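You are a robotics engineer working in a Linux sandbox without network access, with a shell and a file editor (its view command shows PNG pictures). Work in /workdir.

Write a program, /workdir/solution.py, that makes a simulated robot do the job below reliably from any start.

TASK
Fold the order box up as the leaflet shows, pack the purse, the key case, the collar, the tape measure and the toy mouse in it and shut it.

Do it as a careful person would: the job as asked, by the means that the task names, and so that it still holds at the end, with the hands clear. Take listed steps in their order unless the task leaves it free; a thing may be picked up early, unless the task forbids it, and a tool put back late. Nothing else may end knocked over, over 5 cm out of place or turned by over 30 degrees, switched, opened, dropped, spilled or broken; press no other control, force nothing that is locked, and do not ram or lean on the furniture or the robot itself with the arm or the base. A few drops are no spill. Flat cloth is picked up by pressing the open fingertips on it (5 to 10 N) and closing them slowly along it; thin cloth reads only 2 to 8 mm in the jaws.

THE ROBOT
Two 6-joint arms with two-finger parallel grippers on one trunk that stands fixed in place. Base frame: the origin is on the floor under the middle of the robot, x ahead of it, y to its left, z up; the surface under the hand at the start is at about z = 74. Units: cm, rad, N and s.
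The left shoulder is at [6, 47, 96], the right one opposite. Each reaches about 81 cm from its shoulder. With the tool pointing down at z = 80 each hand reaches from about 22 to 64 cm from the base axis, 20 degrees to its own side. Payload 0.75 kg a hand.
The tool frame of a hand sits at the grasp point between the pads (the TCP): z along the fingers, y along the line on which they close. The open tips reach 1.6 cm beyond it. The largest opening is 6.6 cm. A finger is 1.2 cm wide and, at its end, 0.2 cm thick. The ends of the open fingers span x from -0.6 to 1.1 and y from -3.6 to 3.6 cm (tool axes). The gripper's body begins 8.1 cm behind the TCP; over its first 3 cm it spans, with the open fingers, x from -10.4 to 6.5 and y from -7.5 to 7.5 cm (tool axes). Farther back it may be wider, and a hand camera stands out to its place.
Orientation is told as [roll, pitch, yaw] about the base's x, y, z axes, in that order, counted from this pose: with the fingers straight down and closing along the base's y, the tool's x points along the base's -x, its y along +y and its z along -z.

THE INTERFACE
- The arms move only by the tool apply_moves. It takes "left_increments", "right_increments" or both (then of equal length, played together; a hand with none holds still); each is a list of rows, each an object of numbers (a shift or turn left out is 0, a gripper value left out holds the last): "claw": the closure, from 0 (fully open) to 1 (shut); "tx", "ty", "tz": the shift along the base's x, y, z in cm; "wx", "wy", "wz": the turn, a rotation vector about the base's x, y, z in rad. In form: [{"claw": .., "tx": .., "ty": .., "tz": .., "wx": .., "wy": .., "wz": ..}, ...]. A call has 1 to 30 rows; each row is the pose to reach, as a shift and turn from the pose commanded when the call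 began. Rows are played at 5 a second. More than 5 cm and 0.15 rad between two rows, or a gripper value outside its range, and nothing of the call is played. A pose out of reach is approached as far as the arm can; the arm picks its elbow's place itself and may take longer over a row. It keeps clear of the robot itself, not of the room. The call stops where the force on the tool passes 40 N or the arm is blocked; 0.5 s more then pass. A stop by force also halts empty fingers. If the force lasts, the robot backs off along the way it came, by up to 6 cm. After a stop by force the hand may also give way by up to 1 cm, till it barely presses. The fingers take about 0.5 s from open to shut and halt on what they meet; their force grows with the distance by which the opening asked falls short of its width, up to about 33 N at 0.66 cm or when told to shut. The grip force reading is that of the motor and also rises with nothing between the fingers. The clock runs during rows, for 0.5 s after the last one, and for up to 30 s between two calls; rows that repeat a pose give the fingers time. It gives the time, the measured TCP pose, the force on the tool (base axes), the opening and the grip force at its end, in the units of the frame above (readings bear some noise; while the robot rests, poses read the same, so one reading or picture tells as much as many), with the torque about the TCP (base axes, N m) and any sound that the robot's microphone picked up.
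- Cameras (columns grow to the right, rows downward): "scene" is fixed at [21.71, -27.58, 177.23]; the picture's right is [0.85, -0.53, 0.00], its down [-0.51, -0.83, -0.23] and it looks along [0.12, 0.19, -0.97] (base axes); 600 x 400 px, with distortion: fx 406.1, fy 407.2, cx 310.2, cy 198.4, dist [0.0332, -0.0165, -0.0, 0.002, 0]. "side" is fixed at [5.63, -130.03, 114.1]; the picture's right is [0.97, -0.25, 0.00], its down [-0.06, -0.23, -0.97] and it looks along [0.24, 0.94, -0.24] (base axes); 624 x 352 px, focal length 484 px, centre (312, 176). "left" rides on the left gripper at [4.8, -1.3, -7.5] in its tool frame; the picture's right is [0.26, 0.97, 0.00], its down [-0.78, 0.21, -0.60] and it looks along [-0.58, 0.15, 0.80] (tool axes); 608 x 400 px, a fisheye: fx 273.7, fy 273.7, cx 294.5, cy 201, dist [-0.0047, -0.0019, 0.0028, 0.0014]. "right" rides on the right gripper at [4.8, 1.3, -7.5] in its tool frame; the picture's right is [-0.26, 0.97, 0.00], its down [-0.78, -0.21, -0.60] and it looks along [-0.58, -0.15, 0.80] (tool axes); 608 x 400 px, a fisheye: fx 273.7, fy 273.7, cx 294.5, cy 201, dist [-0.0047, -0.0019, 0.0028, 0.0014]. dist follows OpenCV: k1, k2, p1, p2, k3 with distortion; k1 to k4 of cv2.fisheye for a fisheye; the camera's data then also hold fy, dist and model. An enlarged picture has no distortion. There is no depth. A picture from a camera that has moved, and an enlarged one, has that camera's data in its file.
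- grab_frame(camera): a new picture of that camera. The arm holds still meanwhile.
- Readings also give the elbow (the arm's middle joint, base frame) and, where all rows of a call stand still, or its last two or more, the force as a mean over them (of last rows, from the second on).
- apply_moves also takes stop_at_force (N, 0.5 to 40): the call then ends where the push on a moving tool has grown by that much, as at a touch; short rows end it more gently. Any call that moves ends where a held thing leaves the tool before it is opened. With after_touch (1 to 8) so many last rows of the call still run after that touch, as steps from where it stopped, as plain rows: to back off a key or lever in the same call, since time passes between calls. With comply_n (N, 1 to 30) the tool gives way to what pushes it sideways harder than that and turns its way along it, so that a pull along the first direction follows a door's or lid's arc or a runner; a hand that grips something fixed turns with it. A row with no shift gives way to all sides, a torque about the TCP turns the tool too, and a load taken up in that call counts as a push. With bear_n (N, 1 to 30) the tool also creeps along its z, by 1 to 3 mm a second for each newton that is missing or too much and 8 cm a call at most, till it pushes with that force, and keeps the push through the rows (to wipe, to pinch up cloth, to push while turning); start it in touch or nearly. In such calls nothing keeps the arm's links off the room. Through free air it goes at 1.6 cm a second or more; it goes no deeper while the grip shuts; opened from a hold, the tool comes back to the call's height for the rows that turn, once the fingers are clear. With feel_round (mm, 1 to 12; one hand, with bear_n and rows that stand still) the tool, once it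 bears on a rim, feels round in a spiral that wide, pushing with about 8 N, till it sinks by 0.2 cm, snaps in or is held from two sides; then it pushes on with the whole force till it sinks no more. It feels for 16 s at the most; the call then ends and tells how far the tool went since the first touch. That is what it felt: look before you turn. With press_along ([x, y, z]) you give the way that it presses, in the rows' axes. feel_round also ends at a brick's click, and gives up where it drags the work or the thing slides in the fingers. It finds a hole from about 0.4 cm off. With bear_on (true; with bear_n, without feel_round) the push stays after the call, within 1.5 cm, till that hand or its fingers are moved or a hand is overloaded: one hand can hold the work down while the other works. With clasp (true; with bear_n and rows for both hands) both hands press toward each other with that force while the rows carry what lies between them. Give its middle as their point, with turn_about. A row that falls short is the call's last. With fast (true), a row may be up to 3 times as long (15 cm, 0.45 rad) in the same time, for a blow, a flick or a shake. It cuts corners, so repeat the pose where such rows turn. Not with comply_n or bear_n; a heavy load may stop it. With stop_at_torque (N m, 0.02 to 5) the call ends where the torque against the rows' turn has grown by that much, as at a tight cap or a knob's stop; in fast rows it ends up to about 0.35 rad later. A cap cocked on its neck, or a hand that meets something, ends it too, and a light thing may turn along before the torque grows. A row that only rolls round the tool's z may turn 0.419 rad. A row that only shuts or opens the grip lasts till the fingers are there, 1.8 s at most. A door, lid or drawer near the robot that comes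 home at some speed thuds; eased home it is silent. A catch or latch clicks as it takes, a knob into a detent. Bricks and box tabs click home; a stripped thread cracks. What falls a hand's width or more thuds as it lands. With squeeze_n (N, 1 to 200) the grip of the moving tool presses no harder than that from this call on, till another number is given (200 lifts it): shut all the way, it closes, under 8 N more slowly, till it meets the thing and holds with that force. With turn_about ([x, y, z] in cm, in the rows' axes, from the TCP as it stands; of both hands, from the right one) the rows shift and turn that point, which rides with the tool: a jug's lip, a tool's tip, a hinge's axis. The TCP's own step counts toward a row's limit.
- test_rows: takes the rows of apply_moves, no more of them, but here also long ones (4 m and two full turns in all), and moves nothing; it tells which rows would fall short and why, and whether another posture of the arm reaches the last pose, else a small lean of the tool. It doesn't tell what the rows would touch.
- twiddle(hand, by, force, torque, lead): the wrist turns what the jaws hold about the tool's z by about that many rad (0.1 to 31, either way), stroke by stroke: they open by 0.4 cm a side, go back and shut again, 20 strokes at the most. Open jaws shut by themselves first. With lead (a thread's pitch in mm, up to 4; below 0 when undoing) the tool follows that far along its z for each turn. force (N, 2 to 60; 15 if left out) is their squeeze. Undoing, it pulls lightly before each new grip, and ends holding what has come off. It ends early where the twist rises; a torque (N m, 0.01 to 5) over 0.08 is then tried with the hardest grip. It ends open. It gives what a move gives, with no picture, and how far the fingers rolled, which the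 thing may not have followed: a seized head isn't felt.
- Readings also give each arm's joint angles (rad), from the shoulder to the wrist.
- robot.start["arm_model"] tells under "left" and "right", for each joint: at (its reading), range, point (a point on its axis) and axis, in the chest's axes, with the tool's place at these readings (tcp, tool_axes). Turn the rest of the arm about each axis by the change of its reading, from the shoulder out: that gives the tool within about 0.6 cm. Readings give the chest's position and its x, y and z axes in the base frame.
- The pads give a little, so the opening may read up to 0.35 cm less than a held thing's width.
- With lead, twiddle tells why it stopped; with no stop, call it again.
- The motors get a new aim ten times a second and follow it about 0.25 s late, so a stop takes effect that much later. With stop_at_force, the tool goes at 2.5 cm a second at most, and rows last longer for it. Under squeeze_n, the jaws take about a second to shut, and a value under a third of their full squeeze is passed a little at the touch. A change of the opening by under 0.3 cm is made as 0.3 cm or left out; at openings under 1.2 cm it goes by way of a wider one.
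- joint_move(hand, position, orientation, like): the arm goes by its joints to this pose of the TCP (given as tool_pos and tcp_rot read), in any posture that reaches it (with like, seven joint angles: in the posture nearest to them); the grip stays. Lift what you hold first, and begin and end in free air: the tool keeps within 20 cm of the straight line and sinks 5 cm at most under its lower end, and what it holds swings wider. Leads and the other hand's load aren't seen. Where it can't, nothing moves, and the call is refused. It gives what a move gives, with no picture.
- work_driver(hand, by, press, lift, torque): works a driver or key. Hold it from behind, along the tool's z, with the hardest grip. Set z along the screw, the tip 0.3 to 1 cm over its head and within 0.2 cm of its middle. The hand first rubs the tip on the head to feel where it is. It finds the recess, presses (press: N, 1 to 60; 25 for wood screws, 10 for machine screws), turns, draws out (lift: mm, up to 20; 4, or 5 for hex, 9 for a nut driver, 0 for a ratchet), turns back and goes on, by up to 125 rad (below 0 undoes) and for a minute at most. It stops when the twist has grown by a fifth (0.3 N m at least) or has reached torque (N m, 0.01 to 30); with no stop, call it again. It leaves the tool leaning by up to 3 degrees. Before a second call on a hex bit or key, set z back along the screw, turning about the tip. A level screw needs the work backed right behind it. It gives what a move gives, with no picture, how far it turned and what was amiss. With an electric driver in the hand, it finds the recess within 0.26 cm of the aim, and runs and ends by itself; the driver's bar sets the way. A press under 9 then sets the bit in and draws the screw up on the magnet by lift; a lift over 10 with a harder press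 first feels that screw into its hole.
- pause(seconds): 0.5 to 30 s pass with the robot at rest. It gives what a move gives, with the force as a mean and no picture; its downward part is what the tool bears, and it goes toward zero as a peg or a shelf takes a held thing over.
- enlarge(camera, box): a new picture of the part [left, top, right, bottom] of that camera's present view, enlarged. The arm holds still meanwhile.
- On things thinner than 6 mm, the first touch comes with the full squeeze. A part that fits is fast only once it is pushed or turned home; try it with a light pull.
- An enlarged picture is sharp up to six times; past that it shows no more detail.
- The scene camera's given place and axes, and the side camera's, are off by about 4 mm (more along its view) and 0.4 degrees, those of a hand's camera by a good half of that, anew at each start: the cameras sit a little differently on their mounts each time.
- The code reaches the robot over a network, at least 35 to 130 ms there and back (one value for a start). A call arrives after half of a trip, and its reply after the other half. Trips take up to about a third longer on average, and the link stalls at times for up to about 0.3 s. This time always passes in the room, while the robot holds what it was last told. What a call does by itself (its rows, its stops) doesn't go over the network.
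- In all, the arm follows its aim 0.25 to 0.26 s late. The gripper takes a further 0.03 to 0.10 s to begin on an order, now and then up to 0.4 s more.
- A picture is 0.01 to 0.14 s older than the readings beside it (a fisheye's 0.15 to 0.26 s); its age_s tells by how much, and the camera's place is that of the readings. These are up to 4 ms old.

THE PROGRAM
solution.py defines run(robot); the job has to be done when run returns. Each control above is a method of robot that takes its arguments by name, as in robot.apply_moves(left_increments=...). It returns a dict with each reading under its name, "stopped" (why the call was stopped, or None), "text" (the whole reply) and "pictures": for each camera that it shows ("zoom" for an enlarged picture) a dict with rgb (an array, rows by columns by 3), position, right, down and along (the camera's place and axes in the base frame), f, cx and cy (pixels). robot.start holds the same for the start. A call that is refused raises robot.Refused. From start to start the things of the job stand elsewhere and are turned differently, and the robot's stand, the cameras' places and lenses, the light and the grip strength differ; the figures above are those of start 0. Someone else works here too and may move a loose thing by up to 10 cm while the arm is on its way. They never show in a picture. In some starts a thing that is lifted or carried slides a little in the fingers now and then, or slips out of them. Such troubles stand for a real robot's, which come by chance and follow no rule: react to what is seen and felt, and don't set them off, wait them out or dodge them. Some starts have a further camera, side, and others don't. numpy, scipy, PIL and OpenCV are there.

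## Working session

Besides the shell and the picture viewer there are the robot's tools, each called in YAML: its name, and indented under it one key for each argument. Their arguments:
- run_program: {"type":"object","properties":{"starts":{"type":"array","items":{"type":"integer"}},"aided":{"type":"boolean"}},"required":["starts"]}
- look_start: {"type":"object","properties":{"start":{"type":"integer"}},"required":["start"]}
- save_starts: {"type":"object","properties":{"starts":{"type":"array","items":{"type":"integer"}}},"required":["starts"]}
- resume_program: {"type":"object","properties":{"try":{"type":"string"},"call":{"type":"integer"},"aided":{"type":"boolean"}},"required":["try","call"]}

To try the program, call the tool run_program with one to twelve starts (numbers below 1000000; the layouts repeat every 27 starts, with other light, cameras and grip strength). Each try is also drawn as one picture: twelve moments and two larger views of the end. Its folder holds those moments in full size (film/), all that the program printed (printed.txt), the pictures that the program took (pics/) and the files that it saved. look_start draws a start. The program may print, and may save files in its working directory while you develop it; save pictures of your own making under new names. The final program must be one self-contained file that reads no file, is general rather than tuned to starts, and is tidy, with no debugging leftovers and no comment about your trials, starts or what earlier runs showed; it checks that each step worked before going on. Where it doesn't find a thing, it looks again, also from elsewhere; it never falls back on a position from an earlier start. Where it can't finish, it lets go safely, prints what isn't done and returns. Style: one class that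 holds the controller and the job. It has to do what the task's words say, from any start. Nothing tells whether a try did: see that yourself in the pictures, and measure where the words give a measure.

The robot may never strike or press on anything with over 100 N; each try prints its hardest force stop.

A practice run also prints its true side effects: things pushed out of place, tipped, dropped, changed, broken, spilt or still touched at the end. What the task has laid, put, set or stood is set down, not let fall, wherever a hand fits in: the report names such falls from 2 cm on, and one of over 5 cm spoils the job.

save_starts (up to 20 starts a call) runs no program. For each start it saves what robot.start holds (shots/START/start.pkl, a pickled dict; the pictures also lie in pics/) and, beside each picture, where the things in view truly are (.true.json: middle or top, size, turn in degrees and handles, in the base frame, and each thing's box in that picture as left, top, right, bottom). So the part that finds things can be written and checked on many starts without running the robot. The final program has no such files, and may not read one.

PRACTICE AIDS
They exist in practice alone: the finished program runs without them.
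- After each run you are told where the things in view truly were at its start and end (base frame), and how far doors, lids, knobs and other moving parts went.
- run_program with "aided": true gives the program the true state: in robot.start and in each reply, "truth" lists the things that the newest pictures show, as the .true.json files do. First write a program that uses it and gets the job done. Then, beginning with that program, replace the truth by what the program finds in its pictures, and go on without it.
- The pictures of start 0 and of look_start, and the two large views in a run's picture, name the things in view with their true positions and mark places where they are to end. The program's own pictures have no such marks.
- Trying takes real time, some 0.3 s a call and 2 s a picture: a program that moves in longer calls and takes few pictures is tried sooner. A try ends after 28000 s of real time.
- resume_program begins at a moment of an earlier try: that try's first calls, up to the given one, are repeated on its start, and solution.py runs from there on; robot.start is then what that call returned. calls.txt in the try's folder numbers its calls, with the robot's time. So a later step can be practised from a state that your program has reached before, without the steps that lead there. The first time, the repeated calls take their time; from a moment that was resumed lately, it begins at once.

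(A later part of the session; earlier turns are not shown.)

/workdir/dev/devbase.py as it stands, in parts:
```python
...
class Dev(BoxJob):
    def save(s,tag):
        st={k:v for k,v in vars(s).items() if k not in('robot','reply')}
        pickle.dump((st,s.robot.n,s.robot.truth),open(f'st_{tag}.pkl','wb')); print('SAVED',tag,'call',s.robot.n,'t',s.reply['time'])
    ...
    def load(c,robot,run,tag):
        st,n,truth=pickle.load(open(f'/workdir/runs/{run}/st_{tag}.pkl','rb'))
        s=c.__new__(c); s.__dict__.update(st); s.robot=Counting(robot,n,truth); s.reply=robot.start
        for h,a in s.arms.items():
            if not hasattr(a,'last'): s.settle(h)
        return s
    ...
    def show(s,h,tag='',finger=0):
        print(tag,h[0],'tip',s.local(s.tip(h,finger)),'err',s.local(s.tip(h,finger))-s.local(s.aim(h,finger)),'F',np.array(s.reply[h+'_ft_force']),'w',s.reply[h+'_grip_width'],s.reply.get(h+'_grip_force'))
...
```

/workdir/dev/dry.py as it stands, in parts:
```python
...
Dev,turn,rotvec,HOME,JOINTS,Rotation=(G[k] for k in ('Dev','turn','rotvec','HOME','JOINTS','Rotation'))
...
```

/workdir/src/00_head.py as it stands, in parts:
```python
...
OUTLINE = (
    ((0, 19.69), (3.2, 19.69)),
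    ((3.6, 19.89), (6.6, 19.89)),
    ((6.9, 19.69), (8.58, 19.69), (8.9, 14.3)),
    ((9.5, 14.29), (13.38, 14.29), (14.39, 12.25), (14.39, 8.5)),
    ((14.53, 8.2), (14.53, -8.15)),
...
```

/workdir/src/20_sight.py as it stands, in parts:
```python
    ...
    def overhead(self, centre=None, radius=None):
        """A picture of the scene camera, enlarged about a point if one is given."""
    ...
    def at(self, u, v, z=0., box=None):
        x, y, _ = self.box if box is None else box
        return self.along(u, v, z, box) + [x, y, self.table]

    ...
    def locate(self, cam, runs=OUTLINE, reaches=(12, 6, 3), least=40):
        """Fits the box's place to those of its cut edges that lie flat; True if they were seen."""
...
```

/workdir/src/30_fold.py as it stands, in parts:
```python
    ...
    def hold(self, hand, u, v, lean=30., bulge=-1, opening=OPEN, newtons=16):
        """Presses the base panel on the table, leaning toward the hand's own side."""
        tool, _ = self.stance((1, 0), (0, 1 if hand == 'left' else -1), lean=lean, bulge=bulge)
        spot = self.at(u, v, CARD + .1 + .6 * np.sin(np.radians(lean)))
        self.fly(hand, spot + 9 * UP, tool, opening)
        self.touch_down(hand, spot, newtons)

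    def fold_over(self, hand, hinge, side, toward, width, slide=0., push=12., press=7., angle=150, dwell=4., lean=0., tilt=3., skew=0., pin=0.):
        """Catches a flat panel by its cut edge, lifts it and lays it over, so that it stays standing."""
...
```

```bash
cd /workdir; cat src/20_sight.py src/30_fold.py
```

```text
    # ---------------------------------------------------------------- cameras

    @staticmethod
    def camera(picture):
        return SimpleNamespace(
            image=cv2.GaussianBlur(np.asarray(picture['rgb'], np.float32), (0, 0), .6),
            position=np.array(picture['position'], float),
            axes=np.array([picture['right'], picture['down'], picture['along']], float).T,
            fx=picture['f'], fy=picture.get('fy', picture['f']), cx=picture['cx'], cy=picture['cy'],
            dist=picture.get('dist'), model=picture.get('model'))

    def overhead(self, centre=None, radius=None):
        """A picture of the scene camera, enlarged about a point if one is given."""
        if centre is None:
            picture = self.robot.grab_frame(camera='scene')['pictures']['scene']
        else:
            size = np.array(self.scene.image.shape[1::-1], float)
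            half = size * min(.5, self.scene.fx * radius / np.linalg.norm(centre - self.scene.position) / size[1])
            middle = np.clip(project(self.scene, centre), half, size - half)
            box = np.r_[middle - half, middle + half].round().astype(int).tolist()
            picture = self.robot.enlarge(camera='scene', box=box)['pictures']['zoom']
        cam = self.camera(picture)
        cam.given = cam.position, cam.axes
        return nudged(cam, self.scene_error)

    def snap(self, hand):
        """A picture of a hand's camera, placed where that camera truly is."""
        arm, reply = self.arms[hand], self.reply
        cam = self.camera(self.robot.grab_frame(camera=hand)['pictures'][hand])
        tool = Rotation.from_euler('xyz', reply[hand + '_tcp_rot']).as_matrix() @ HOME
        cam.mount = tool.T @ (cam.position - reply[hand + '_tool_pos']), tool.T @ cam.axes
        cam.hand, cam.read, cam.way = hand, arm.read.copy(), arm.way.copy()
        cam.weight = self.forward(arm, arm.read).weight
        cam.position, cam.axes = self.mounted(cam, arm.error)
        return cam

    def mounted(self, cam, error):
        pose = self.forward(self.arms[cam.hand], cam.read + self.deviation(error, cam.way, cam.weight))
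        return pose.tcp + pose.tool @ (cam.mount[0] + error[18:21]), pose.tool @ turn(error[21:]) @ cam.mount[1]

    # ---------------------------------------------------------------- the blank

    def at(self, u, v, z=0., box=None):
        x, y, _ = self.box if box is None else box
        return self.along(u, v, z, box) + [x, y, self.table]

    def along(self, u, v, z=0., box=None):
        yaw = (self.box if box is None else box)[2]
        return np.stack(np.broadcast_arrays(u, v, z), -1) @ turn(yaw * UP).T

    def local(self, point):
        return (point - self.at(0, 0)) @ turn(self.box[2] * UP)

    @staticmethod
    def rim(runs=OUTLINE):
        """Points on the blank's cut edges and their outward normals."""
        points, normals = [], []
        for run in runs:
            for a, b in zip(np.array(run), np.array(run)[1:]):
                d = unit(b - a)
                for t in np.arange(.35, np.linalg.norm(b - a) - .3, .5):
                    for mirror in ([1, 1], [-1, 1]):
                        points.append((a + d * t) * mirror)
                        normals.append(np.array([-d[1], d[0]]) * mirror)
        return np.array(points), np.array(normals)

    @staticmethod
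    def shape(margin=0.):
        half = np.array([point for run in OUTLINE for point in run], float)
        half += margin * np.sign(half - [0, 0])
        return np.r_[half, half[::-1] * [-1, 1]]

    @staticmethod
    def edges(cam, points, normals, reach):
        """Seeks the card's edge up to reach pixels from these points: found, pixel and direction."""
        pixels = project(cam, points)
        run = project(cam, points + .1 * np.cross(normals, UP)) - pixels
        out = run[:, ::-1] * [1, -1] / (np.linalg.norm(run, axis=1)[:, None] + 1e-9)
        out *= np.sign(((project(cam, points + .1 * normals) - pixels) * out).sum(1))[:, None]
        steps = np.arange(-reach - 3, reach + 3.01, .5)
        colour = sample(cam.image, pixels[:, None] + steps[:, None] * out[:, None]) + 5
        red, blue = colour[..., 0], colour[..., 2]
        drop = blue[:, 4:-8] - blue[:, 8:-4]
        pale = np.log(blue / red)
        card = (pale[:, :-12] - pale[:, 12:] > .15) & (blue[:, :-12] > 80) & (red[:, 12:] > .45 * red[:, :-12])
        score, rows = np.where(card, drop, 0), np.arange(len(points))
        best = np.clip(score.argmax(1), 1, drop.shape[1] - 2)
        before, peak, after = (drop[rows, best + k] for k in (-1, 0, 1))
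        found = (score[rows, best] > 10) & (peak >= before) & (peak >= after)
        offset = steps[6:-6][best] + .25 * (before - after) / np.minimum(before - 2 * peak + after, -1e-3)
        return found, pixels + offset[:, None] * out, out

    def register(self, cam, reaches):
        """Places the camera so that the flat blank fits its picture; None if it does not."""
        flat, normals = self.rim()
        points, normals = self.at(*flat.T, CARD), self.along(*normals.T)
        change = np.zeros(6)
        for reach in reaches:
            found, pixels, out = self.edges(nudged(cam, change), points, normals, reach)
            if found.sum() < 40:
                return None
            fit = least_squares(
                lambda x: np.r_[((project(nudged(cam, x), points[found]) - pixels[found]) * out[found]).sum(1),
                                .3 * x[:3], 3 * x[3:]], change, loss='cauchy', f_scale=max(reach / 6, .3))
            change = fit.x
        if (np.abs(fit.fun[:-6]) < .5).sum() < max(40, .7 * found.sum()):
            return None
        placed = nudged(cam, change)
        spread = np.linalg.inv(fit.jac.T @ fit.jac) * .3 ** 2
        return SimpleNamespace(position=self.local(placed.position), axes=turn(-self.box[2] * UP) @ placed.axes,
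                               spread=spread)

    def locate(self, cam, runs=OUTLINE, reaches=(12, 6, 3), least=40):
        """Fits the box's place to those of its cut edges that lie flat; True if they were seen."""
        flat, normals = self.rim(runs)
        box = self.box.copy()
        for reach in reaches:
            found, pixels, out = self.edges(cam, self.at(*flat.T, CARD, box), self.along(*normals.T, 0, box), reach)
            if found.sum() < least:
                return False
            fit = least_squares(
                lambda x: np.r_[((project(cam, self.at(*flat[found].T, CARD, x)) - pixels[found]) * out[found]).sum(1),
                                (x - self.box) * [.3, .3, 5]], box, loss='cauchy', f_scale=max(reach / 6, .4))
            box = fit.x
        if (np.abs(fit.fun[:-3]) < 1).sum() < max(least, .6 * found.sum()):
            return False
        self.box = box
        return True

    def plan_view(self, cam, scale, height=0.):
        """The picture as seen from straight above; rows run along x from 10, columns along y from -75."""
        x, y = np.meshgrid(np.arange(10, 85, 1 / scale), np.arange(-75, 55, 1 / scale), indexing='ij')
        return sample(cam.image, project(cam, np.stack([x, y, np.full_like(x, self.table + height)], -1)))

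    def find_blank(self):
        """Finds the flat blank anywhere on the table."""
        for _ in range(3):
            cam, scale = self.overhead(), 2
            view = self.plan_view(cam, scale) + 5
            pale, bright = np.log(view[..., 2] / view[..., 0]), view[..., 1]
            lit = bright > .55 * np.percentile(bright, 90)
            level = np.percentile(pale[lit], [20, 85]).mean()
            card = np.where(lit & (pale > level), 1, -1).astype(np.float32)
            card = cv2.copyMakeBorder(card, 80, 80, 80, 80, cv2.BORDER_CONSTANT, value=-1)
            best = (-np.inf,)
            for yaw in np.radians(np.arange(-180, 180, 3)):
                corners = self.along(*self.shape().T, 0, (0, 0, yaw))[:, 1::-1] * scale + 80
                inside = cv2.fillPoly(np.zeros((161, 161), np.uint8), [corners.round().astype(np.int32)], 1)
                ring = cv2.dilate(inside, np.ones((11, 11))) - inside
                score = cv2.matchTemplate(card, (inside / inside.sum() - ring / ring.sum()).astype(np.float32),
                                          cv2.TM_CCORR)
                row, column = np.unravel_index(score.argmax(), score.shape)
                best = max(best, (score.max(), 10 + row / scale, -75 + column / scale, yaw))
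            self.box = np.array(best[1:])
            if self.locate(cam, reaches=(8, 4, 2), least=100):
                return
            self.park(*HANDS)
        raise Trouble('the flat box is not to be seen')

    def survey(self, views):
        """Looks at the flat blank from these (hand, fingertip, tool axes) and fits the arms' errors."""
        self.places.append(self.box.copy())
        place = len(self.places) - 1
        cam = self.overhead(self.at(0, -7), 32)
        seen = self.register(cam, (10, 5, 2))
        if seen:
            self.views.append((None, place, cam.given, seen))
        for hand, point, tool in views:
            self.fly(hand, point, tool, OPEN, rest=2)
            cam = self.snap(hand)
            seen = self.register(cam, (35, 20, 10, 4, 2))
            if seen:
                cam.image = None
                self.views.append((hand, place, cam, seen))
        self.calibrate()

    def calibrate(self):
        """Fits the arms' errors, the scene camera's and the blank's places to all views of the blank."""
        floor = np.diag([.04] * 3 + [.002] * 3) ** 2
        weights = [np.linalg.cholesky(np.linalg.inv(seen.spread + (floor if hand else floor / 100))).T
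                   for hand, _, _, seen in self.views]

        def misses(x):
            errors, scene, places = dict(zip(HANDS, x[:48].reshape(2, 24))), x[48:54], x[55:].reshape(-1, 3)
            out = [(errors[hand] - ERROR_MEAN) / ERROR_SPREAD for hand in HANDS]
            out += [scene / ([.5] * 3 + [.007] * 3), [(x[54] - 74) / .3], (places - self.places).ravel() / 5]
            for (hand, place, cam, seen), weight in zip(self.views, weights):
                position, rot = self.mounted(cam, errors[hand]) if hand else (cam[0] + scene[:3], turn(scene[3:]) @ cam[1])
                frame = turn(places[place, 2] * UP)
                out.append(weight @ np.r_[frame @ seen.position + [*places[place, :2], x[54]] - position,
                                          rotvec(frame @ seen.axes @ rot.T)])
            return np.concatenate(out)

        start = np.r_[self.arms['left'].error, self.arms['right'].error, self.scene_error, self.table,
                      np.ravel(self.places)]
        fit = least_squares(misses, start, loss='soft_l1', f_scale=2, x_scale='jac', max_nfev=12)
        self.arms['left'].error, self.arms['right'].error = fit.x[:24], fit.x[24:48]
        self.scene_error, self.table = fit.x[48:54], fit.x[54]
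        self.places = list(fit.x[55:].reshape(-1, 3))
        self.box = self.places[-1].copy()
        self.misfit = fit.fun[55 + 3 * len(self.places):].reshape(-1, 6)
        for hand in HANDS:
            self.settle(hand)

    # ---------------------------------------------------------------- folding

    def stance(self, side, toward, tilt=0., lean=0., skew=0., bulge=1):
        """Tool axes for a pair of fingers, and which of them stands on the given side (box axes).

        tilt lowers that finger, lean lays the hand over toward the second direction, skew turns it
        about the upright; the hand's bulge points that way too (1) or the other way (-1).
        """
        tilt, lean, skew = np.radians([tilt, lean, skew])
        side, toward = self.along(*side), self.along(*toward)
        out, over = side * np.cos(skew) + toward * np.sin(skew), toward * np.cos(skew) - side * np.sin(skew)
        back = (UP * np.cos(tilt) + out * np.sin(tilt)) * np.cos(lean) + over * np.sin(lean)
        tool = axes(-back, out * np.cos(tilt) - UP * np.sin(tilt))
        return (tool, 1) if tool[:, 0] @ toward * bulge < 0 else (tool * [-1, -1, 1], -1)

    def leaning(self, hand, point, lean):
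        """Tool axes of a hand that leans toward its shoulder, its bulge on the upper side."""
        home = unit((self.arms[hand].point[1] - point) * [1, 1, 0])
        tool = axes(-UP * np.cos(np.radians(lean)) - home * np.sin(np.radians(lean)), np.cross(UP, home))
        return tool if tool[:, 0] @ home > 0 else tool * [-1, -1, 1]

    def shift_blank(self, place):
        """Slides the flat blank to a place, a fingertip of each hand pressing on it."""
        spots = {'left': (0, 11), 'right': (0, -20)}
        tools = {hand: self.leaning(hand, self.at(*spots[hand]), 25 if hand == 'left' else 10) for hand in HANDS}
        self.play({hand: self.flight(hand, self.at(*spots[hand], 7), tools[hand], 0) for hand in HANDS})
        for height, step in ((1, 2.5), (-.9, .5)):
            self.play({hand: self.line(hand, [self.at(*spots[hand], height)], step=step) for hand in HANDS})
        count = int(max(np.linalg.norm(self.at(u, v, 0, place) - self.at(u, v)) for u, v in spots.values()) / .8) + 1
        between = [self.box + (place - self.box) * share for share in np.arange(1, count + 1) / count]
        self.play({hand: [pose for box in between
                          for pose in self.line(hand, [self.at(*spots[hand], -.9, box)], step=99)]
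                   for hand in HANDS})
        self.box = np.array(place, float)
        self.play({hand: self.line(hand, [self.at(*spots[hand], height) for height in (1, 8)], step=1.5)
                   for hand in HANDS})

    def touch_down(self, hand, point, newtons, finger=0):
        """Sets a fingertip on a surface near this point and presses so hard; gives the point of touch."""
        self.move(hand, point + .9 * UP, finger=finger, step=3)
        self.move(hand, point + .1 * UP, (point, None, None, -newtons * UP), finger=finger, step=.45)
        return np.r_[point[:2], self.tip(hand, finger)[2]]

    def hold(self, hand, u, v, lean=30., bulge=-1, opening=OPEN, newtons=16):
        """Presses the base panel on the table, leaning toward the hand's own side."""
        tool, _ = self.stance((1, 0), (0, 1 if hand == 'left' else -1), lean=lean, bulge=bulge)
        spot = self.at(u, v, CARD + .1 + .6 * np.sin(np.radians(lean)))
        self.fly(hand, spot + 9 * UP, tool, opening)
        self.touch_down(hand, spot, newtons)

    def fold_over(self, hand, hinge, side, toward, width, slide=0., push=12., press=7., angle=150, dwell=4., lean=0., tilt=3., skew=0., pin=0.):
        """Catches a flat panel by its cut edge, lifts it and lays it over, so that it stays standing."""
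        def tool(tilt):
            return self.stance(side, toward, tilt, lean, skew)[0]

        def ray(degrees):
            return out * np.cos(np.radians(degrees)) + UP * np.sin(np.radians(degrees))

        finger = self.stance(side, toward, tilt, lean, skew)[1]
        hinge, out, over = self.at(*hinge, .08 + .6 * np.sin(np.radians(lean))), self.along(*side), self.along(*toward)
        self.fly(hand, hinge + (width + .5) * out + 8 * UP, tool(tilt), OPEN, finger)
        hinge[2] = self.touch_down(hand, hinge + (width + .5) * out, press, finger)[2]
        self.show(hand, '  down', finger)
        self.move(hand, (hinge + width * out, None, None, -push * out - press * UP), finger=finger, step=.3)
        self.show(hand, '  in', finger)
        lift = [(hinge + (width - degrees / 50) * ray(degrees), tool(tilt - pin * .7 * min(degrees, 40 - degrees)), None,
                 -push * min(1, 1.4 - degrees / 50) * out) for degrees in (4, 10, 20, 30, 40)]
        self.move(hand, *lift, finger=finger, step=.6)
        print('  radius', np.linalg.norm(np.cross(self.tip(hand, finger) - hinge, over)).round(2), 'of', width)
        self.see('  lifted', hinge, half=9)
        reach = width - 1.2
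        self.move(hand, (hinge + reach * ray(55), None, None, FREE), (hinge + reach * ray(80) + slide * over, None, 2.5),
                  *(hinge + reach * ray(degrees) + slide * over for degrees in (105, 130, angle)), finger=finger, step=1)
        self.see('  over', hinge, half=9)
        self.wait(dwell)
        self.move(hand, *(hinge + radius * ray(degrees) + slide * over
                          for radius, degrees in ((reach, 120), (width + 1.5, 100), (width + 3, 90))), finger=finger)
        self.see('  free', hinge, half=9)
```

```bash
cd /workdir; cat dev/devbase.py dev/x1.py dev/x2.py dev/dry.py dev/mk.sh dev/mont.py
```

```text
import pickle
np.set_printoptions(precision=2, suppress=True, linewidth=170)
class Counting:
    """robot proxy that counts calls and keeps the truth"""
    def __init__(s, robot, n=0, truth=None):
        s._r=robot; s.n=n; s.truth=truth or {}; s.start=robot.start; s.Refused=robot.Refused; s._note(robot.start)
    def _note(s,r):
        for t in r.get('truth',[]): s.truth[t['name']]=t
    def __getattr__(s,k):
        f=getattr(s._r,k)
        def call(**kw):
            r=f(**kw); s.n+=1; s._note(r)
            if k=='apply_moves':
                odd=[l for l in r['text'].split('\n') if l and not l.startswith(('left_','right_','chest','time','left joints','right joints'))]
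                if odd: print('NOTE',s.n,odd)
            return r
        return call
class Dev(BoxJob):
    def save(s,tag):
        st={k:v for k,v in vars(s).items() if k not in('robot','reply')}
        pickle.dump((st,s.robot.n,s.robot.truth),open(f'st_{tag}.pkl','wb')); print('SAVED',tag,'call',s.robot.n,'t',s.reply['time'])
    @classmethod
    def load(c,robot,run,tag):
        st,n,truth=pickle.load(open(f'/workdir/runs/{run}/st_{tag}.pkl','rb'))
        s=c.__new__(c); s.__dict__.update(st); s.robot=Counting(robot,n,truth); s.reply=robot.start
        for h,a in s.arms.items():
            if not hasattr(a,'last'): s.settle(h)
        return s
    def folds(s):
        return {k[10:]:round(v['now']) for k,v in s.robot.truth.items() if 'now' in v and abs(v['now'])>1.5}
    def see(s,tag='',P=None,cam='side',half=16):
        c=s.__dict__.get('side') if cam=='side' else None
        P=s.at(0,0,2) if P is None else P
        if c is None: s.overhead(P,half)
        else:
            size=np.array(c.image.shape[1::-1],float); h=size*min(.5,c.fx*half/np.linalg.norm(P-c.position)/size[1])
            m=np.clip(project(c,P),h,size-h); s.robot.enlarge(camera='side',box=np.r_[m-h,m+h].round().astype(int).tolist())
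        t=s.robot.truth.get('order box',{})
        print(tag,t.get('centre'),round(t.get('yaw',0)%360-180),t.get('tilt'),s.folds())
    def show(s,h,tag='',finger=0):
        print(tag,h[0],'tip',s.local(s.tip(h,finger)),'err',s.local(s.tip(h,finger))-s.local(s.aim(h,finger)),'F',np.array(s.reply[h+'_ft_force']),'w',s.reply[h+'_grip_width'],s.reply.get(h+'_grip_force'))
def fresh(robot):
    j=Dev(Counting(robot))
    if 'side' in robot.start['pictures']: j.side=j.camera(robot.start['pictures']['side'])
    return j
def run(robot):
    import time
    j=fresh(robot)
    for h in HANDS: j.synchronise(h)
    j.park(*HANDS); j.find_blank(); print('blank',j.box,np.degrees(j.box[2]))
    for h,sg in (('left',1),('right',-1)):
        views=[]
        for (u,v,z,lean,yaw) in [(-8,13,15,0,-70),(4,12,14,20,-130),(3,10,14,30,-80),(-10,7,14,20,10),(-6,20,12,0,-110),(-10,10,14,0,-20)]:
            views.append((h,j.at(u,v*sg-(6 if sg<0 else 0),z),turn([-sg*np.radians(lean),0,0])@turn(np.radians(yaw*sg)*UP)@HOME))
        t=time.time(); j.survey(views); j.park(h)
    print('box',j.box,np.degrees(j.box[2]),'table',j.table,'scene',j.scene_error[:3],np.degrees(j.scene_error[3:]),len(j.views),'misfit',np.sqrt((j.misfit**2).mean(1)))
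    for h,a in j.arms.items(): print(h,np.degrees(a.error[:18]).reshape(3,6),a.error[18:21])
    j.save('a')
def run(robot):
    j=Dev.load(robot,'023_start4','s'); at=j.at; dry=getattr(j,'dry',0)
    def refit(runs=OUTLINE):
        if not dry: b=j.box.copy(); print('refit',j.locate(j.overhead(at(0,-7),30),runs),(j.box-b)*[1,1,57])
    j.hold('left',0,2,32,1,opening=0,newtons=18); j.show('left','hold'); refit()
    print('near'); j.fold_over('right',(-9.1,1),(-1,0),(0,-1),5.43,slide=4); refit()
    print('far'); j.fold_over('right',(9.1,1),(1,0),(0,-1),5.43,slide=4,lean=20,skew=8); refit()
    j.save('w')
    print('flap'); j.fold_over('right',(0,-30.1),(0,-1),(1,0),4.6,angle=165,pin=1); refit()
#!/usr/bin/env python3
# dry run of solution.py: kinematics only. usage: dry.py RUN TAG  (state), checks reach, row limits and clearances
import sys,pickle,runpy,numpy as np
sys.dont_write_bytecode=True
G=runpy.run_path('/workdir/solution.py'); G=G['run'].__globals__
Dev,turn,rotvec,HOME,JOINTS,Rotation=(G[k] for k in ('Dev','turn','rotvec','HOME','JOINTS','Rotation'))
def grid(x,y,z):
    g=np.stack(np.meshgrid(*[np.linspace(a,b,max(2,int((b-a)/1.5)+1)) for a,b in (x,y,z)],indexing='ij'),-1)
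    m=np.zeros(g.shape[:3],bool); m[[0,-1]]=1; m[:,[0,-1]]=1; m[:,:,[0,-1]]=1; return g[m]
BODY=np.r_[grid((-2.5,2.5),(-7.5,7.5),(-11,-8.1)),grid((-10.4,-5),(-3,3),(-15,-9.5)),grid((2.5,6.5),(-3,3),(-11,-8.1)),grid((-3,3),(-3,3),(-22,-11))]
def cloud(j,h,q,w):
    p=j.forward(j.arms[h],q); f=[]
    for z in np.arange(1.6,-8.2,-1.):
        d=min(1.6-z,6.5)*.36
        f+=[[x,s*y,z] for s in(1,-1) for x in(-.35-d,.25,.85+d) for y in(w/2,w/2+.2+d)]
    e,wr=p.points[2],p.points[4]; fa=np.array([wr+(e-wr)*t+d for t in np.linspace(0,1,10) for d in np.r_[np.eye(3),-np.eye(3)]*3])
    return p.tcp+np.array(f)@p.tool.T,np.r_[p.tcp+BODY@p.tool.T,fa]
from scipy.spatial import cKDTree
class Dry:
    Refused=RuntimeError
    def __init__(s): s.start={'time':0,'pictures':{}}; s.t=0; s.j=None; s.log=[]
    def bind(s,j):
        s.j=j; s.cmd={h:a.origin for h,a in j.arms.items()}; s.q={h:a.command.copy() for h,a in j.arms.items()}; s.w={h:a.opening for h,a in j.arms.items()}
        s.way={h:a.way.copy() for h,a in j.arms.items()}; s.rd={h:a.read.copy() for h,a in j.arms.items()}; j.reply=s.reply()
    def reply(s):
        r={'time':s.t,'stopped':None,'text':''}
        for h,a in s.j.arms.items():
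            q=np.zeros(7); q[JOINTS]=s.rd[h]; p=s.j.forward(a,s.rd[h])
            r.update({h+'_joint angles':q,h+'_tool_pos':p.tcp,h+'_tcp_rot':Rotation.from_matrix(p.tool@HOME).as_euler('xyz'),h+'_ft_force':np.zeros(3),h+'_torque':np.zeros(3),h+'_grip_width':s.w[h]})
        return r
    def apply_moves(s,**kw):
        j=s.j; rows={h:kw[h+'_increments'] for h in j.arms if h+'_increments' in kw}; n=len(next(iter(rows.values()))); last=dict(s.cmd); worst=[99,99,99,99]
        for i in range(n):
            for h in rows:
                r=rows[h][i]; a=j.arms[h]; g=lambda *k:np.array([r.get(x,0) for x in k]); p=s.cmd[h][0]+g('tx','ty','tz'); R=turn(g('wx','wy','wz'))@s.cmd[h][1]
                if np.linalg.norm(p-last[h][0])>5 or np.linalg.norm(rotvec(R@last[h][1].T))>.15: print('  !! ROW TOO LONG',h,i,np.linalg.norm(p-last[h][0]),np.linalg.norm(rotvec(R@last[h][1].T)))
                last[h]=p,R; q=j.inverse(a,p,R,s.q[h])
                if q is None: print('  !! command out of reach',h,p); continue
                s.q[h]=q; wt=j.forward(a,q).weight; s.rd[h]=np.clip(s.rd[h],q+j.lag(np.ones(6),wt),q+j.lag(-np.ones(6),wt))
                if 'claw' in r: s.w[h]=6.6*(1-r['claw'])
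                worst[3]=min(worst[3],q[2])
            C={h:cloud(j,h,s.rd[h]+j.deviation(a.error,0,j.forward(a,s.rd[h]).weight),s.w[h]) for h,a in j.arms.items()}
            worst[0]=min(worst[0],cKDTree(np.vstack(C['left'])).query(np.vstack(C['right']))[0].min())
            for h in rows:
                B=C[h][1]; worst[1]=min(worst[1],B[:,2].min()-74); A=np.vstack(C[h]); worst[2]=min(worst[2],np.maximum(A[:,0]-17.5,A[:,2]-82).min())
        s.cmd=last; s.t+=n*.2+.6
        if worst[0]<3 or worst[1]<2 or worst[2]<1.5 or worst[3]<.5: print(f'  !! t={s.t:.0f} hands {worst[0]:.1f} table {worst[1]:.1f} platform {worst[2]:.1f} elbow {worst[3]:.2f}',list(rows))
        return s.reply()
    def pause(s,seconds): s.t+=seconds; return s.reply()
    def joint_move(s,hand,position,orientation):
        s.cmd[hand]=np.array(position),Rotation.from_euler('xyz',orientation).as_matrix()@HOME; s.rd[hand]=s.q[hand]=s.j.inverse(s.j.arms[hand],*s.cmd[hand],s.q[hand]); return s.reply()
load=Dev.load.__func__
def dload(c,robot,run,tag):
    j=load(c,robot,run,tag); robot.bind(j); return j
Dev.load=classmethod(dload); Dev.dry=True
Dev.see=lambda s,tag='',*a,**k:print('see',tag,f't={s.reply["time"]:.0f}')
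Dev.show=lambda *a,**k:None; Dev.save=lambda s,t:None; Dev.refit=lambda s,*a,**k:True
r=Dry(); G['run'](r); print('dry end t=',r.t)
#!/bin/bash
cd /workdir; cat src/[0-8]*.py dev/devbase.py dev/$1.py > solution.py; python3 -m py_compile solution.py
#!/usr/bin/env python3
# mont.py run [cols] [scale] [selection...]  -> dev/v.png
import sys,glob,cv2,numpy as np,os
run=sorted(glob.glob(f'/workdir/runs/*{sys.argv[1]}_*'))[-1] if not os.path.isdir(sys.argv[1]) else sys.argv[1]
cols=int(sys.argv[2]); sc=float(sys.argv[3])
fs=[f for f in sorted(glob.glob(run+'/pics/*.png'),key=lambda f:int(os.path.basename(f).split('_')[0])) if not os.path.basename(f).startswith('000')]
sel=sys.argv[4:]
if sel:
    out=[]
    for s in sel:
        if ':' in s:
            a=[int(x) if x else None for x in s.split(':')]; out+=fs[slice(*a)]
        elif s.lstrip('-').isdigit(): out.append(fs[int(s)])
        else: out+=sorted(glob.glob(run+'/'+s))
    fs=out
W,H=int(610*sc),int(400*sc); ims=[]
for f in fs:
    im=cv2.imread(f); k=min(W/im.shape[1],H/im.shape[0]); im=cv2.resize(im,None,fx=k,fy=k,interpolation=cv2.INTER_AREA)
    t=np.zeros((H,W,3),np.uint8); t[:im.shape[0],:im.shape[1]]=im[:H,:W]
    cv2.putText(t,os.path.basename(f)[:-4],(3,14),0,0.45,(0,0,255),1); ims.append(t)
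while len(ims)%cols: ims.append(np.zeros((H,W,3),np.uint8))
cv2.imwrite('/workdir/dev/v.png',np.vstack([np.hstack(ims[i:i+cols]) for i in range(0,len(ims),cols)]))
print(run,len(fs))
```

View /workdir/start0/pics/000_scene.png

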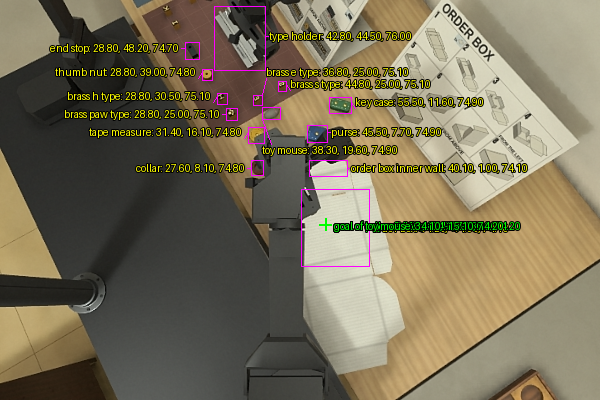

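View /workdir/dev/blank.png

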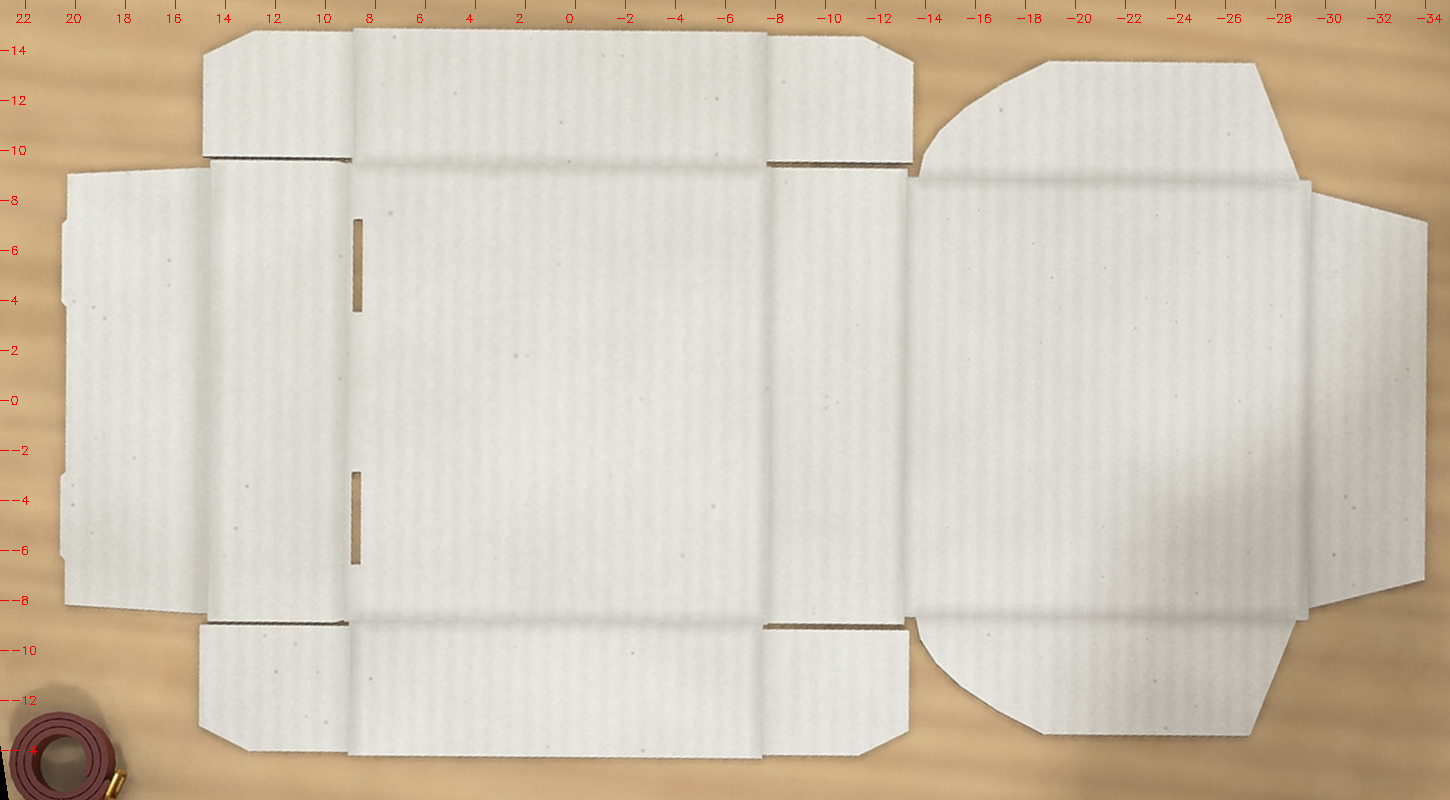

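```bash
cd /workdir; ls runs/029_start4 runs/029_start4/pics; cat runs/029_start4/printed.txt; cat runs/014_start23/printed.txt; cat shots/4/pics/000_scene.true.json | python3 -c "
import json,sys
for t in json.load(sys.stdin): print(t)" | cut -c1-420
```

```text
runs/029_start4:
calls.txt
film
film.png
pics
printed.txt
solution.py

runs/029_start4/pics:
057_zoom.json
057_zoom.png
062_zoom.json
062_zoom.png
070_zoom.json
070_zoom.png
072_zoom.json
072_zoom.png
076_zoom.json
076_zoom.png
077_zoom.json
077_zoom.png
hold l tip [0.15 4.87 0.52] err [ 0.15 -0.8   1.77] F [ 3.8 -3.7 18.7] w 6.59 0.1
refit True [ 0.03 -0.03  0.06]
flap
  down r tip [ -0.12 -35.41   0.19] err [-0.12 -0.01  0.25] F [-17.   -1.1  11.7] w 6.57 0.2
  in r tip [  0.05 -34.89   0.16] err [ 0.05 -1.29  0.28] F [ -8.3 -12.1   9.9] w 6.59 0.0
  radius 4.77 of 4.6
  lifted [39.7, -10.3, 74.1] 4 0 {'lid flap': 31}
  over [39.8, -10.3, 74.1] 4 0 {'lid flap': 160}
  free [39.8, -10.3, 74.1] 4 0 {'lid flap': 94}
refit True [0.11 0.05 0.38]
near wing
  down r tip [-14.11 -22.01   0.19] err [ 0.04 -0.01  0.22] F [ 0.2 -1.3 12.4] w 6.59 0.1
NOTE 62 ['stops so far: 1, the hardest at 43 N', 'stopped in row 5 (right hand): the force on the tool passed its limit at 43 N (the readings are from after the stop); the commanded pose is now the measured one']
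Traceback (most recent call last):
  File "solution.py", line 655, in run
    print('near wing'); j.fold_over('right',(-8.8,-22),(-1,0),(0,-1),4.65,angle=160); refit()
                        ~~~~~~~~~~~^^^^^^^^^^^^^^^^^^^^^^^^^^^^^^^^^^^^^^^^^^^^^^^^^
  File "solution.py", line 590, in fold_over
    self.move(hand, low, low - (.7 + push) * out, finger=finger, step=.5)
    ~~~~~~~~~^^^^^^^^^^^^^^^^^^^^^^^^^^^^^^^^^^^^^^^^^^^^^^^^^^^^^^^^^^^^
  File "solution.py", line 267, in move
    self.play({hand: self.line(hand, stops, finger, step)}, rest, **options)
    ~~~~~~~~~^^^^^^^^^^^^^^^^^^^^^^^^^^^^^^^^^^^^^^^^^^^^^^^^^^^^^^^^^^^^^^^
  File "solution.py", line 263, in play
    raise Trouble(f'a move was stopped: {self.reply["stopped"] or "out of reach"}')
<run_path>.Trouble: a move was stopped: stopped in row 5 (right hand): the force on the tool passed its limit at 43 N (the readings are from after the stop); the commanded pose is now the measured one
[30.61 -1.91 74.02] [-0.69  0.29  0.11] [-10.5, -13.8, 4.6] 6.6  box [45.3, -2.2, 74.1] 180.0 0 {}
[31.87 -2.23 76.65] [-0.09 -0.03 -0.11] [-1.2, 0.7, -8.2] 6.6  box [45.3, -2.2, 74.1] 180.0 0 {}
[30.8  -1.66 74.11] [-0.9   0.54  0.23] [-9.1, -6.5, 6.3] 6.6  box [45.3, -2.2, 74.1] 180.0 0 {}
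[32.18 -2.32 76.57] [-0.12 -0.12 -0.16] [-2.1, -2.1, -7.8] 6.6  box [45.4, -2.2, 74.1] 180.0 0 {}
[30.89 -1.82 74.06] [-0.91  0.38  0.19] [-15.0, -15.4, 6.3] 6.6  box [45.4, -2.2, 74.1] 180.0 0 {}
[32.42 -2.2  76.61] [ 0.01 -0.   -0.11] [-1.5, -0.4, -7.1] 6.6  box [45.4, -2.2, 74.1] 180.0 0 {'right side': 1}
[30.85 -1.81 74.13] [-0.95  0.39  0.2 ] [-12.6, -15.8, 7.9] 6.6  box [45.4, -2.3, 74.1] 180.0 0 {'right side': 1}
[31.49 -1.92 76.37] [-0.92  0.28 -0.42] [-5.8, 0.0, -8.3] 6.6  box [45.5, -2.3, 74.1] -180.0 0 {'right side': 26}
SAVED a call 66
[33.81 -1.85 76.68] [-0.59  0.35 -0.11] [-10.9, -13.0, 3.5] 6.6  box [45.6, -2.2, 74.1] -180.0 0 {'right side': 54}
time_s
things
```

```bash
cd /workdir; cat > dev/x2.py <<'E'
def run(robot):
    j=Dev.load(robot,'023_start4','s'); at=j.at; dry=getattr(j,'dry',0)
    def refit(runs=OUTLINE):
        if not dry: b=j.box.copy(); print('refit',j.locate(j.overhead(at(0,-7),30),runs),(j.box-b)*[1,1,57])
    j.hold('left',0,4.5,28,1,opening=4,newtons=20); j.show('left','hold'); refit()
    print('near'); j.fold_over('right',(-9.1,-.5),(-1,0),(0,-1),5.43,slide=5,lean=4); refit()
    print('far'); j.fold_over('right',(9.1,-.5),(1,0),(0,-1),5.43,slide=4,lean=16,skew=8); refit()
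    j.save('w')
    print('flap'); j.fold_over('right',(0,-30.1),(0,-1),(1,0),4.6,angle=165,pin=1); refit()
E
dev/mk.sh x2; python3 dev/dry.py | grep "!!\|dry\|Error"
```

```text
  !! t=19 hands 2.9 table 8.7 platform 4.2 elbow 1.82 ['right']
  !! t=23 hands 2.9 table 10.9 platform 5.9 elbow 1.79 ['right']
  !! t=38 hands 2.3 table 5.4 platform 18.3 elbow 1.03 ['right']
  !! t=41 hands 2.5 table 8.9 platform 19.4 elbow 1.18 ['right']
dry end t= 67.40000000000002
```

resume_program:
  try: "023_start4"
  call: 42
  aided: true

```text
start 4: the program ran to its end; ended at 149 s after 40 calls; force stops 0; side effects: order box is still touched; picture: runs/035_start4/film.png
truly, at the start (base frame, cm): order box middle [42.6, -7.2, 74.1], turned 177.0 degrees; purse middle [69.6, 16.9, 74.9], turned -94.0 degrees; order box inside top [42.6, -7.3, 74.2], turned 177.0 degrees; key case middle [57.1, 29.5, 74.9], turned 137.0 degrees; collar middle [30.9, 17.4, 74.8], turned 144.0 degrees; tape measure middle [48.4, 18.5, 74.8], turned -140.0 degrees; toy mouse middle [58.8, 14.4, 74.9], turned -17.0 degrees; brass paw type middle [33.8, 30.0, 75.1], turned -90.0 degrees; brass e type middle [41.8, 30.0, 75.1], turned -90.0 degrees; brass h type middle [33.8, 35.5, 75.1], turned -90.0 degrees; brass s type middle [49.8, 30.0, 75.1], turned -90.0 degrees; order box right side middle [30.8, -6.6, 74.1], turned to 0.0 degrees (shut 90.0, open 0.0); thumb nut middle [33.8, 44.0, 74.8], turned -90.0 degrees; order box right front ear middle [31.4, 4.5, 74.1], turned to -0.0 degrees (shut 90.0, open 0.0); order box front wall middle [43.2, 4.0, 74.1], turned to -0.0 degrees (shut 90.0, open 0.0); order box wall top middle [43.3, 6.9, 74.1], turned to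 -0.0 degrees (shut 90.0, open 0.0)
truly, at the end (base frame, cm): order box middle [39.5, -10.1, 74.1], turned -176.0 degrees; purse middle [69.6, 16.9, 74.9], turned -94.0 degrees; order box inside top [39.5, -10.2, 74.2], turned -176.0 degrees; key case middle [57.1, 29.5, 74.9], turned 137.0 degrees; collar middle [30.9, 17.4, 74.8], turned 144.0 degrees; tape measure middle [48.4, 18.5, 74.8], turned -140.0 degrees; toy mouse middle [58.8, 14.4, 74.9], turned -17.0 degrees; order box front wall middle [38.7, 1.0, 74.1], turned to 0.2 degrees (shut 90.0, open 0.0); order box wall top middle [38.5, 4.0, 74.1], turned to 0.8 degrees (shut 90.0, open 0.0); order box lid flap middle [41.9, -42.4, 74.4], turned to 8.1 degrees (shut 90.0, open 0.0); order box lid middle [41.1, -32.0, 74.1], turned to -0.0 degrees (shut 90.0, open 0.0); order box inner wall middle [38.3, 6.9, 74.2], turned to 0.0 degrees (shut 90.0, open 0.0); order box right side middle [27.7, -11.0, 74.1], turned to 1.0 degrees (shut 90.0, open 0.0); order box right front ear middle [27.0, 0.2, 74.2], turned to 0.2 degrees (shut 90.0, open 0.0); order box left side middle [51.3, -9.2, 74.3], turned to 4.7 degrees (shut 90.0, open 0.0); order box left front ear middle [50.4, 1.9, 74.3], turned to 0.2 degrees (shut 90.0, open 0.0)
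truly, parts that move: order box right side turns from 90 (shut) to 0 (open) degrees: 0 at the start, 0 to 1.1 on the way, 1 at the end; order box right front ear turns from 90 (shut) to 0 (open) degrees: -0 at the start, -0 to 0.2 on the way, 0.2 at the end; order box front wall turns from 90 (shut) to 0 (open) degrees: -0 at the start, -0 to 0.2 on the way, 0.2 at the end; order box wall top turns from 90 (shut) to 0 (open) degrees: -0 at the start, -0 to 0.9 on the way, 0.8 at the end; order box lid flap turns from 90 (shut) to 0 (open) degrees: 0.2 at the start, 0.2 to 8.1 on the way, 8.1 at the end; order box right lid wing turns from 90 (shut) to 0 (open) degrees: 0.3 at the start, 0.3 to 0.3 on the way, 0.3 at the end; order box inner wall turns from 90 (shut) to 0 (open) degrees: 0 at the start, 0 to 0 on the way, 0 at the end; order box left side turns from 90 (shut) to 0 (open) degrees: 0.1 at the start, 0.1 to 4.7 on the way, 4.7 at the end
hold l tip [-0.1   4.34  0.44] err [-0.1  -0.16 -0.09] F [ 12.6 -17.5  17.4] w 3.95 0.1
refit True [ 0.01 -0.02 -0.02]
near
  down r tip [-15.21  -0.43   0.18] err [-0.18  0.07  0.06] F [-1.4 -1.6 13.7] w 6.59 0.1
  in r tip [-14.35  -0.53   0.19] err [ 0.18 -0.03  0.  ] F [-17.9  -9.3   9.8] w 6.59 0.4
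  radius 4.11 of 5.43
  lifted [39.9, -10.2, 74.1] 5 0 {}
  over [39.8, -10.2, 74.1] 5 0 {}
  free [39.8, -10.2, 74.1] 5 0 {}
refit True [0.19 0.22 0.66]
far
  down r tip [14.98 -0.63  0.21] err [-0.05 -0.13 -0.04] F [ 5.4  4.1 11.9] w 6.55 0.1
  in r tip [14.41 -0.55  0.35] err [-0.12 -0.05  0.14] F [28.1  9.1 -0.4] w 6.59 0.6
  radius 3.25 of 5.43
  lifted [39.5, -10.2, 74.1] 4 0 {'left side': 5}
  over [39.5, -10.2, 74.1] 4 0 {'left side': 5}
  free [39.5, -10.2, 74.1] 4 0 {'left side': 5}
refit True [-0.35 -0.02 -0.76]
SAVED w call 70 t 128.7
flap
  down r tip [ -0.15 -35.23   0.07] err [-0.15 -0.03 -0.01] F [-3.3  1.7 13.6] w 6.58 0.1
  in r tip [ -0.15 -35.02   0.03] err [-0.15 -0.32 -0.04] F [ -1.3 -15.9  17.5] w 6.61 0.8
  radius 3.13 of 4.6
  lifted [39.5, -10.1, 74.1] 4 0 {'lid flap': 8, 'left side': 5}
  over [39.5, -10.1, 74.1] 4 0 {'lid flap': 8, 'left side': 5}
  free [39.5, -10.1, 74.1] 4 0 {'lid flap': 8, 'left side': 5}
refit True [0.05 0.06 0.37]
```

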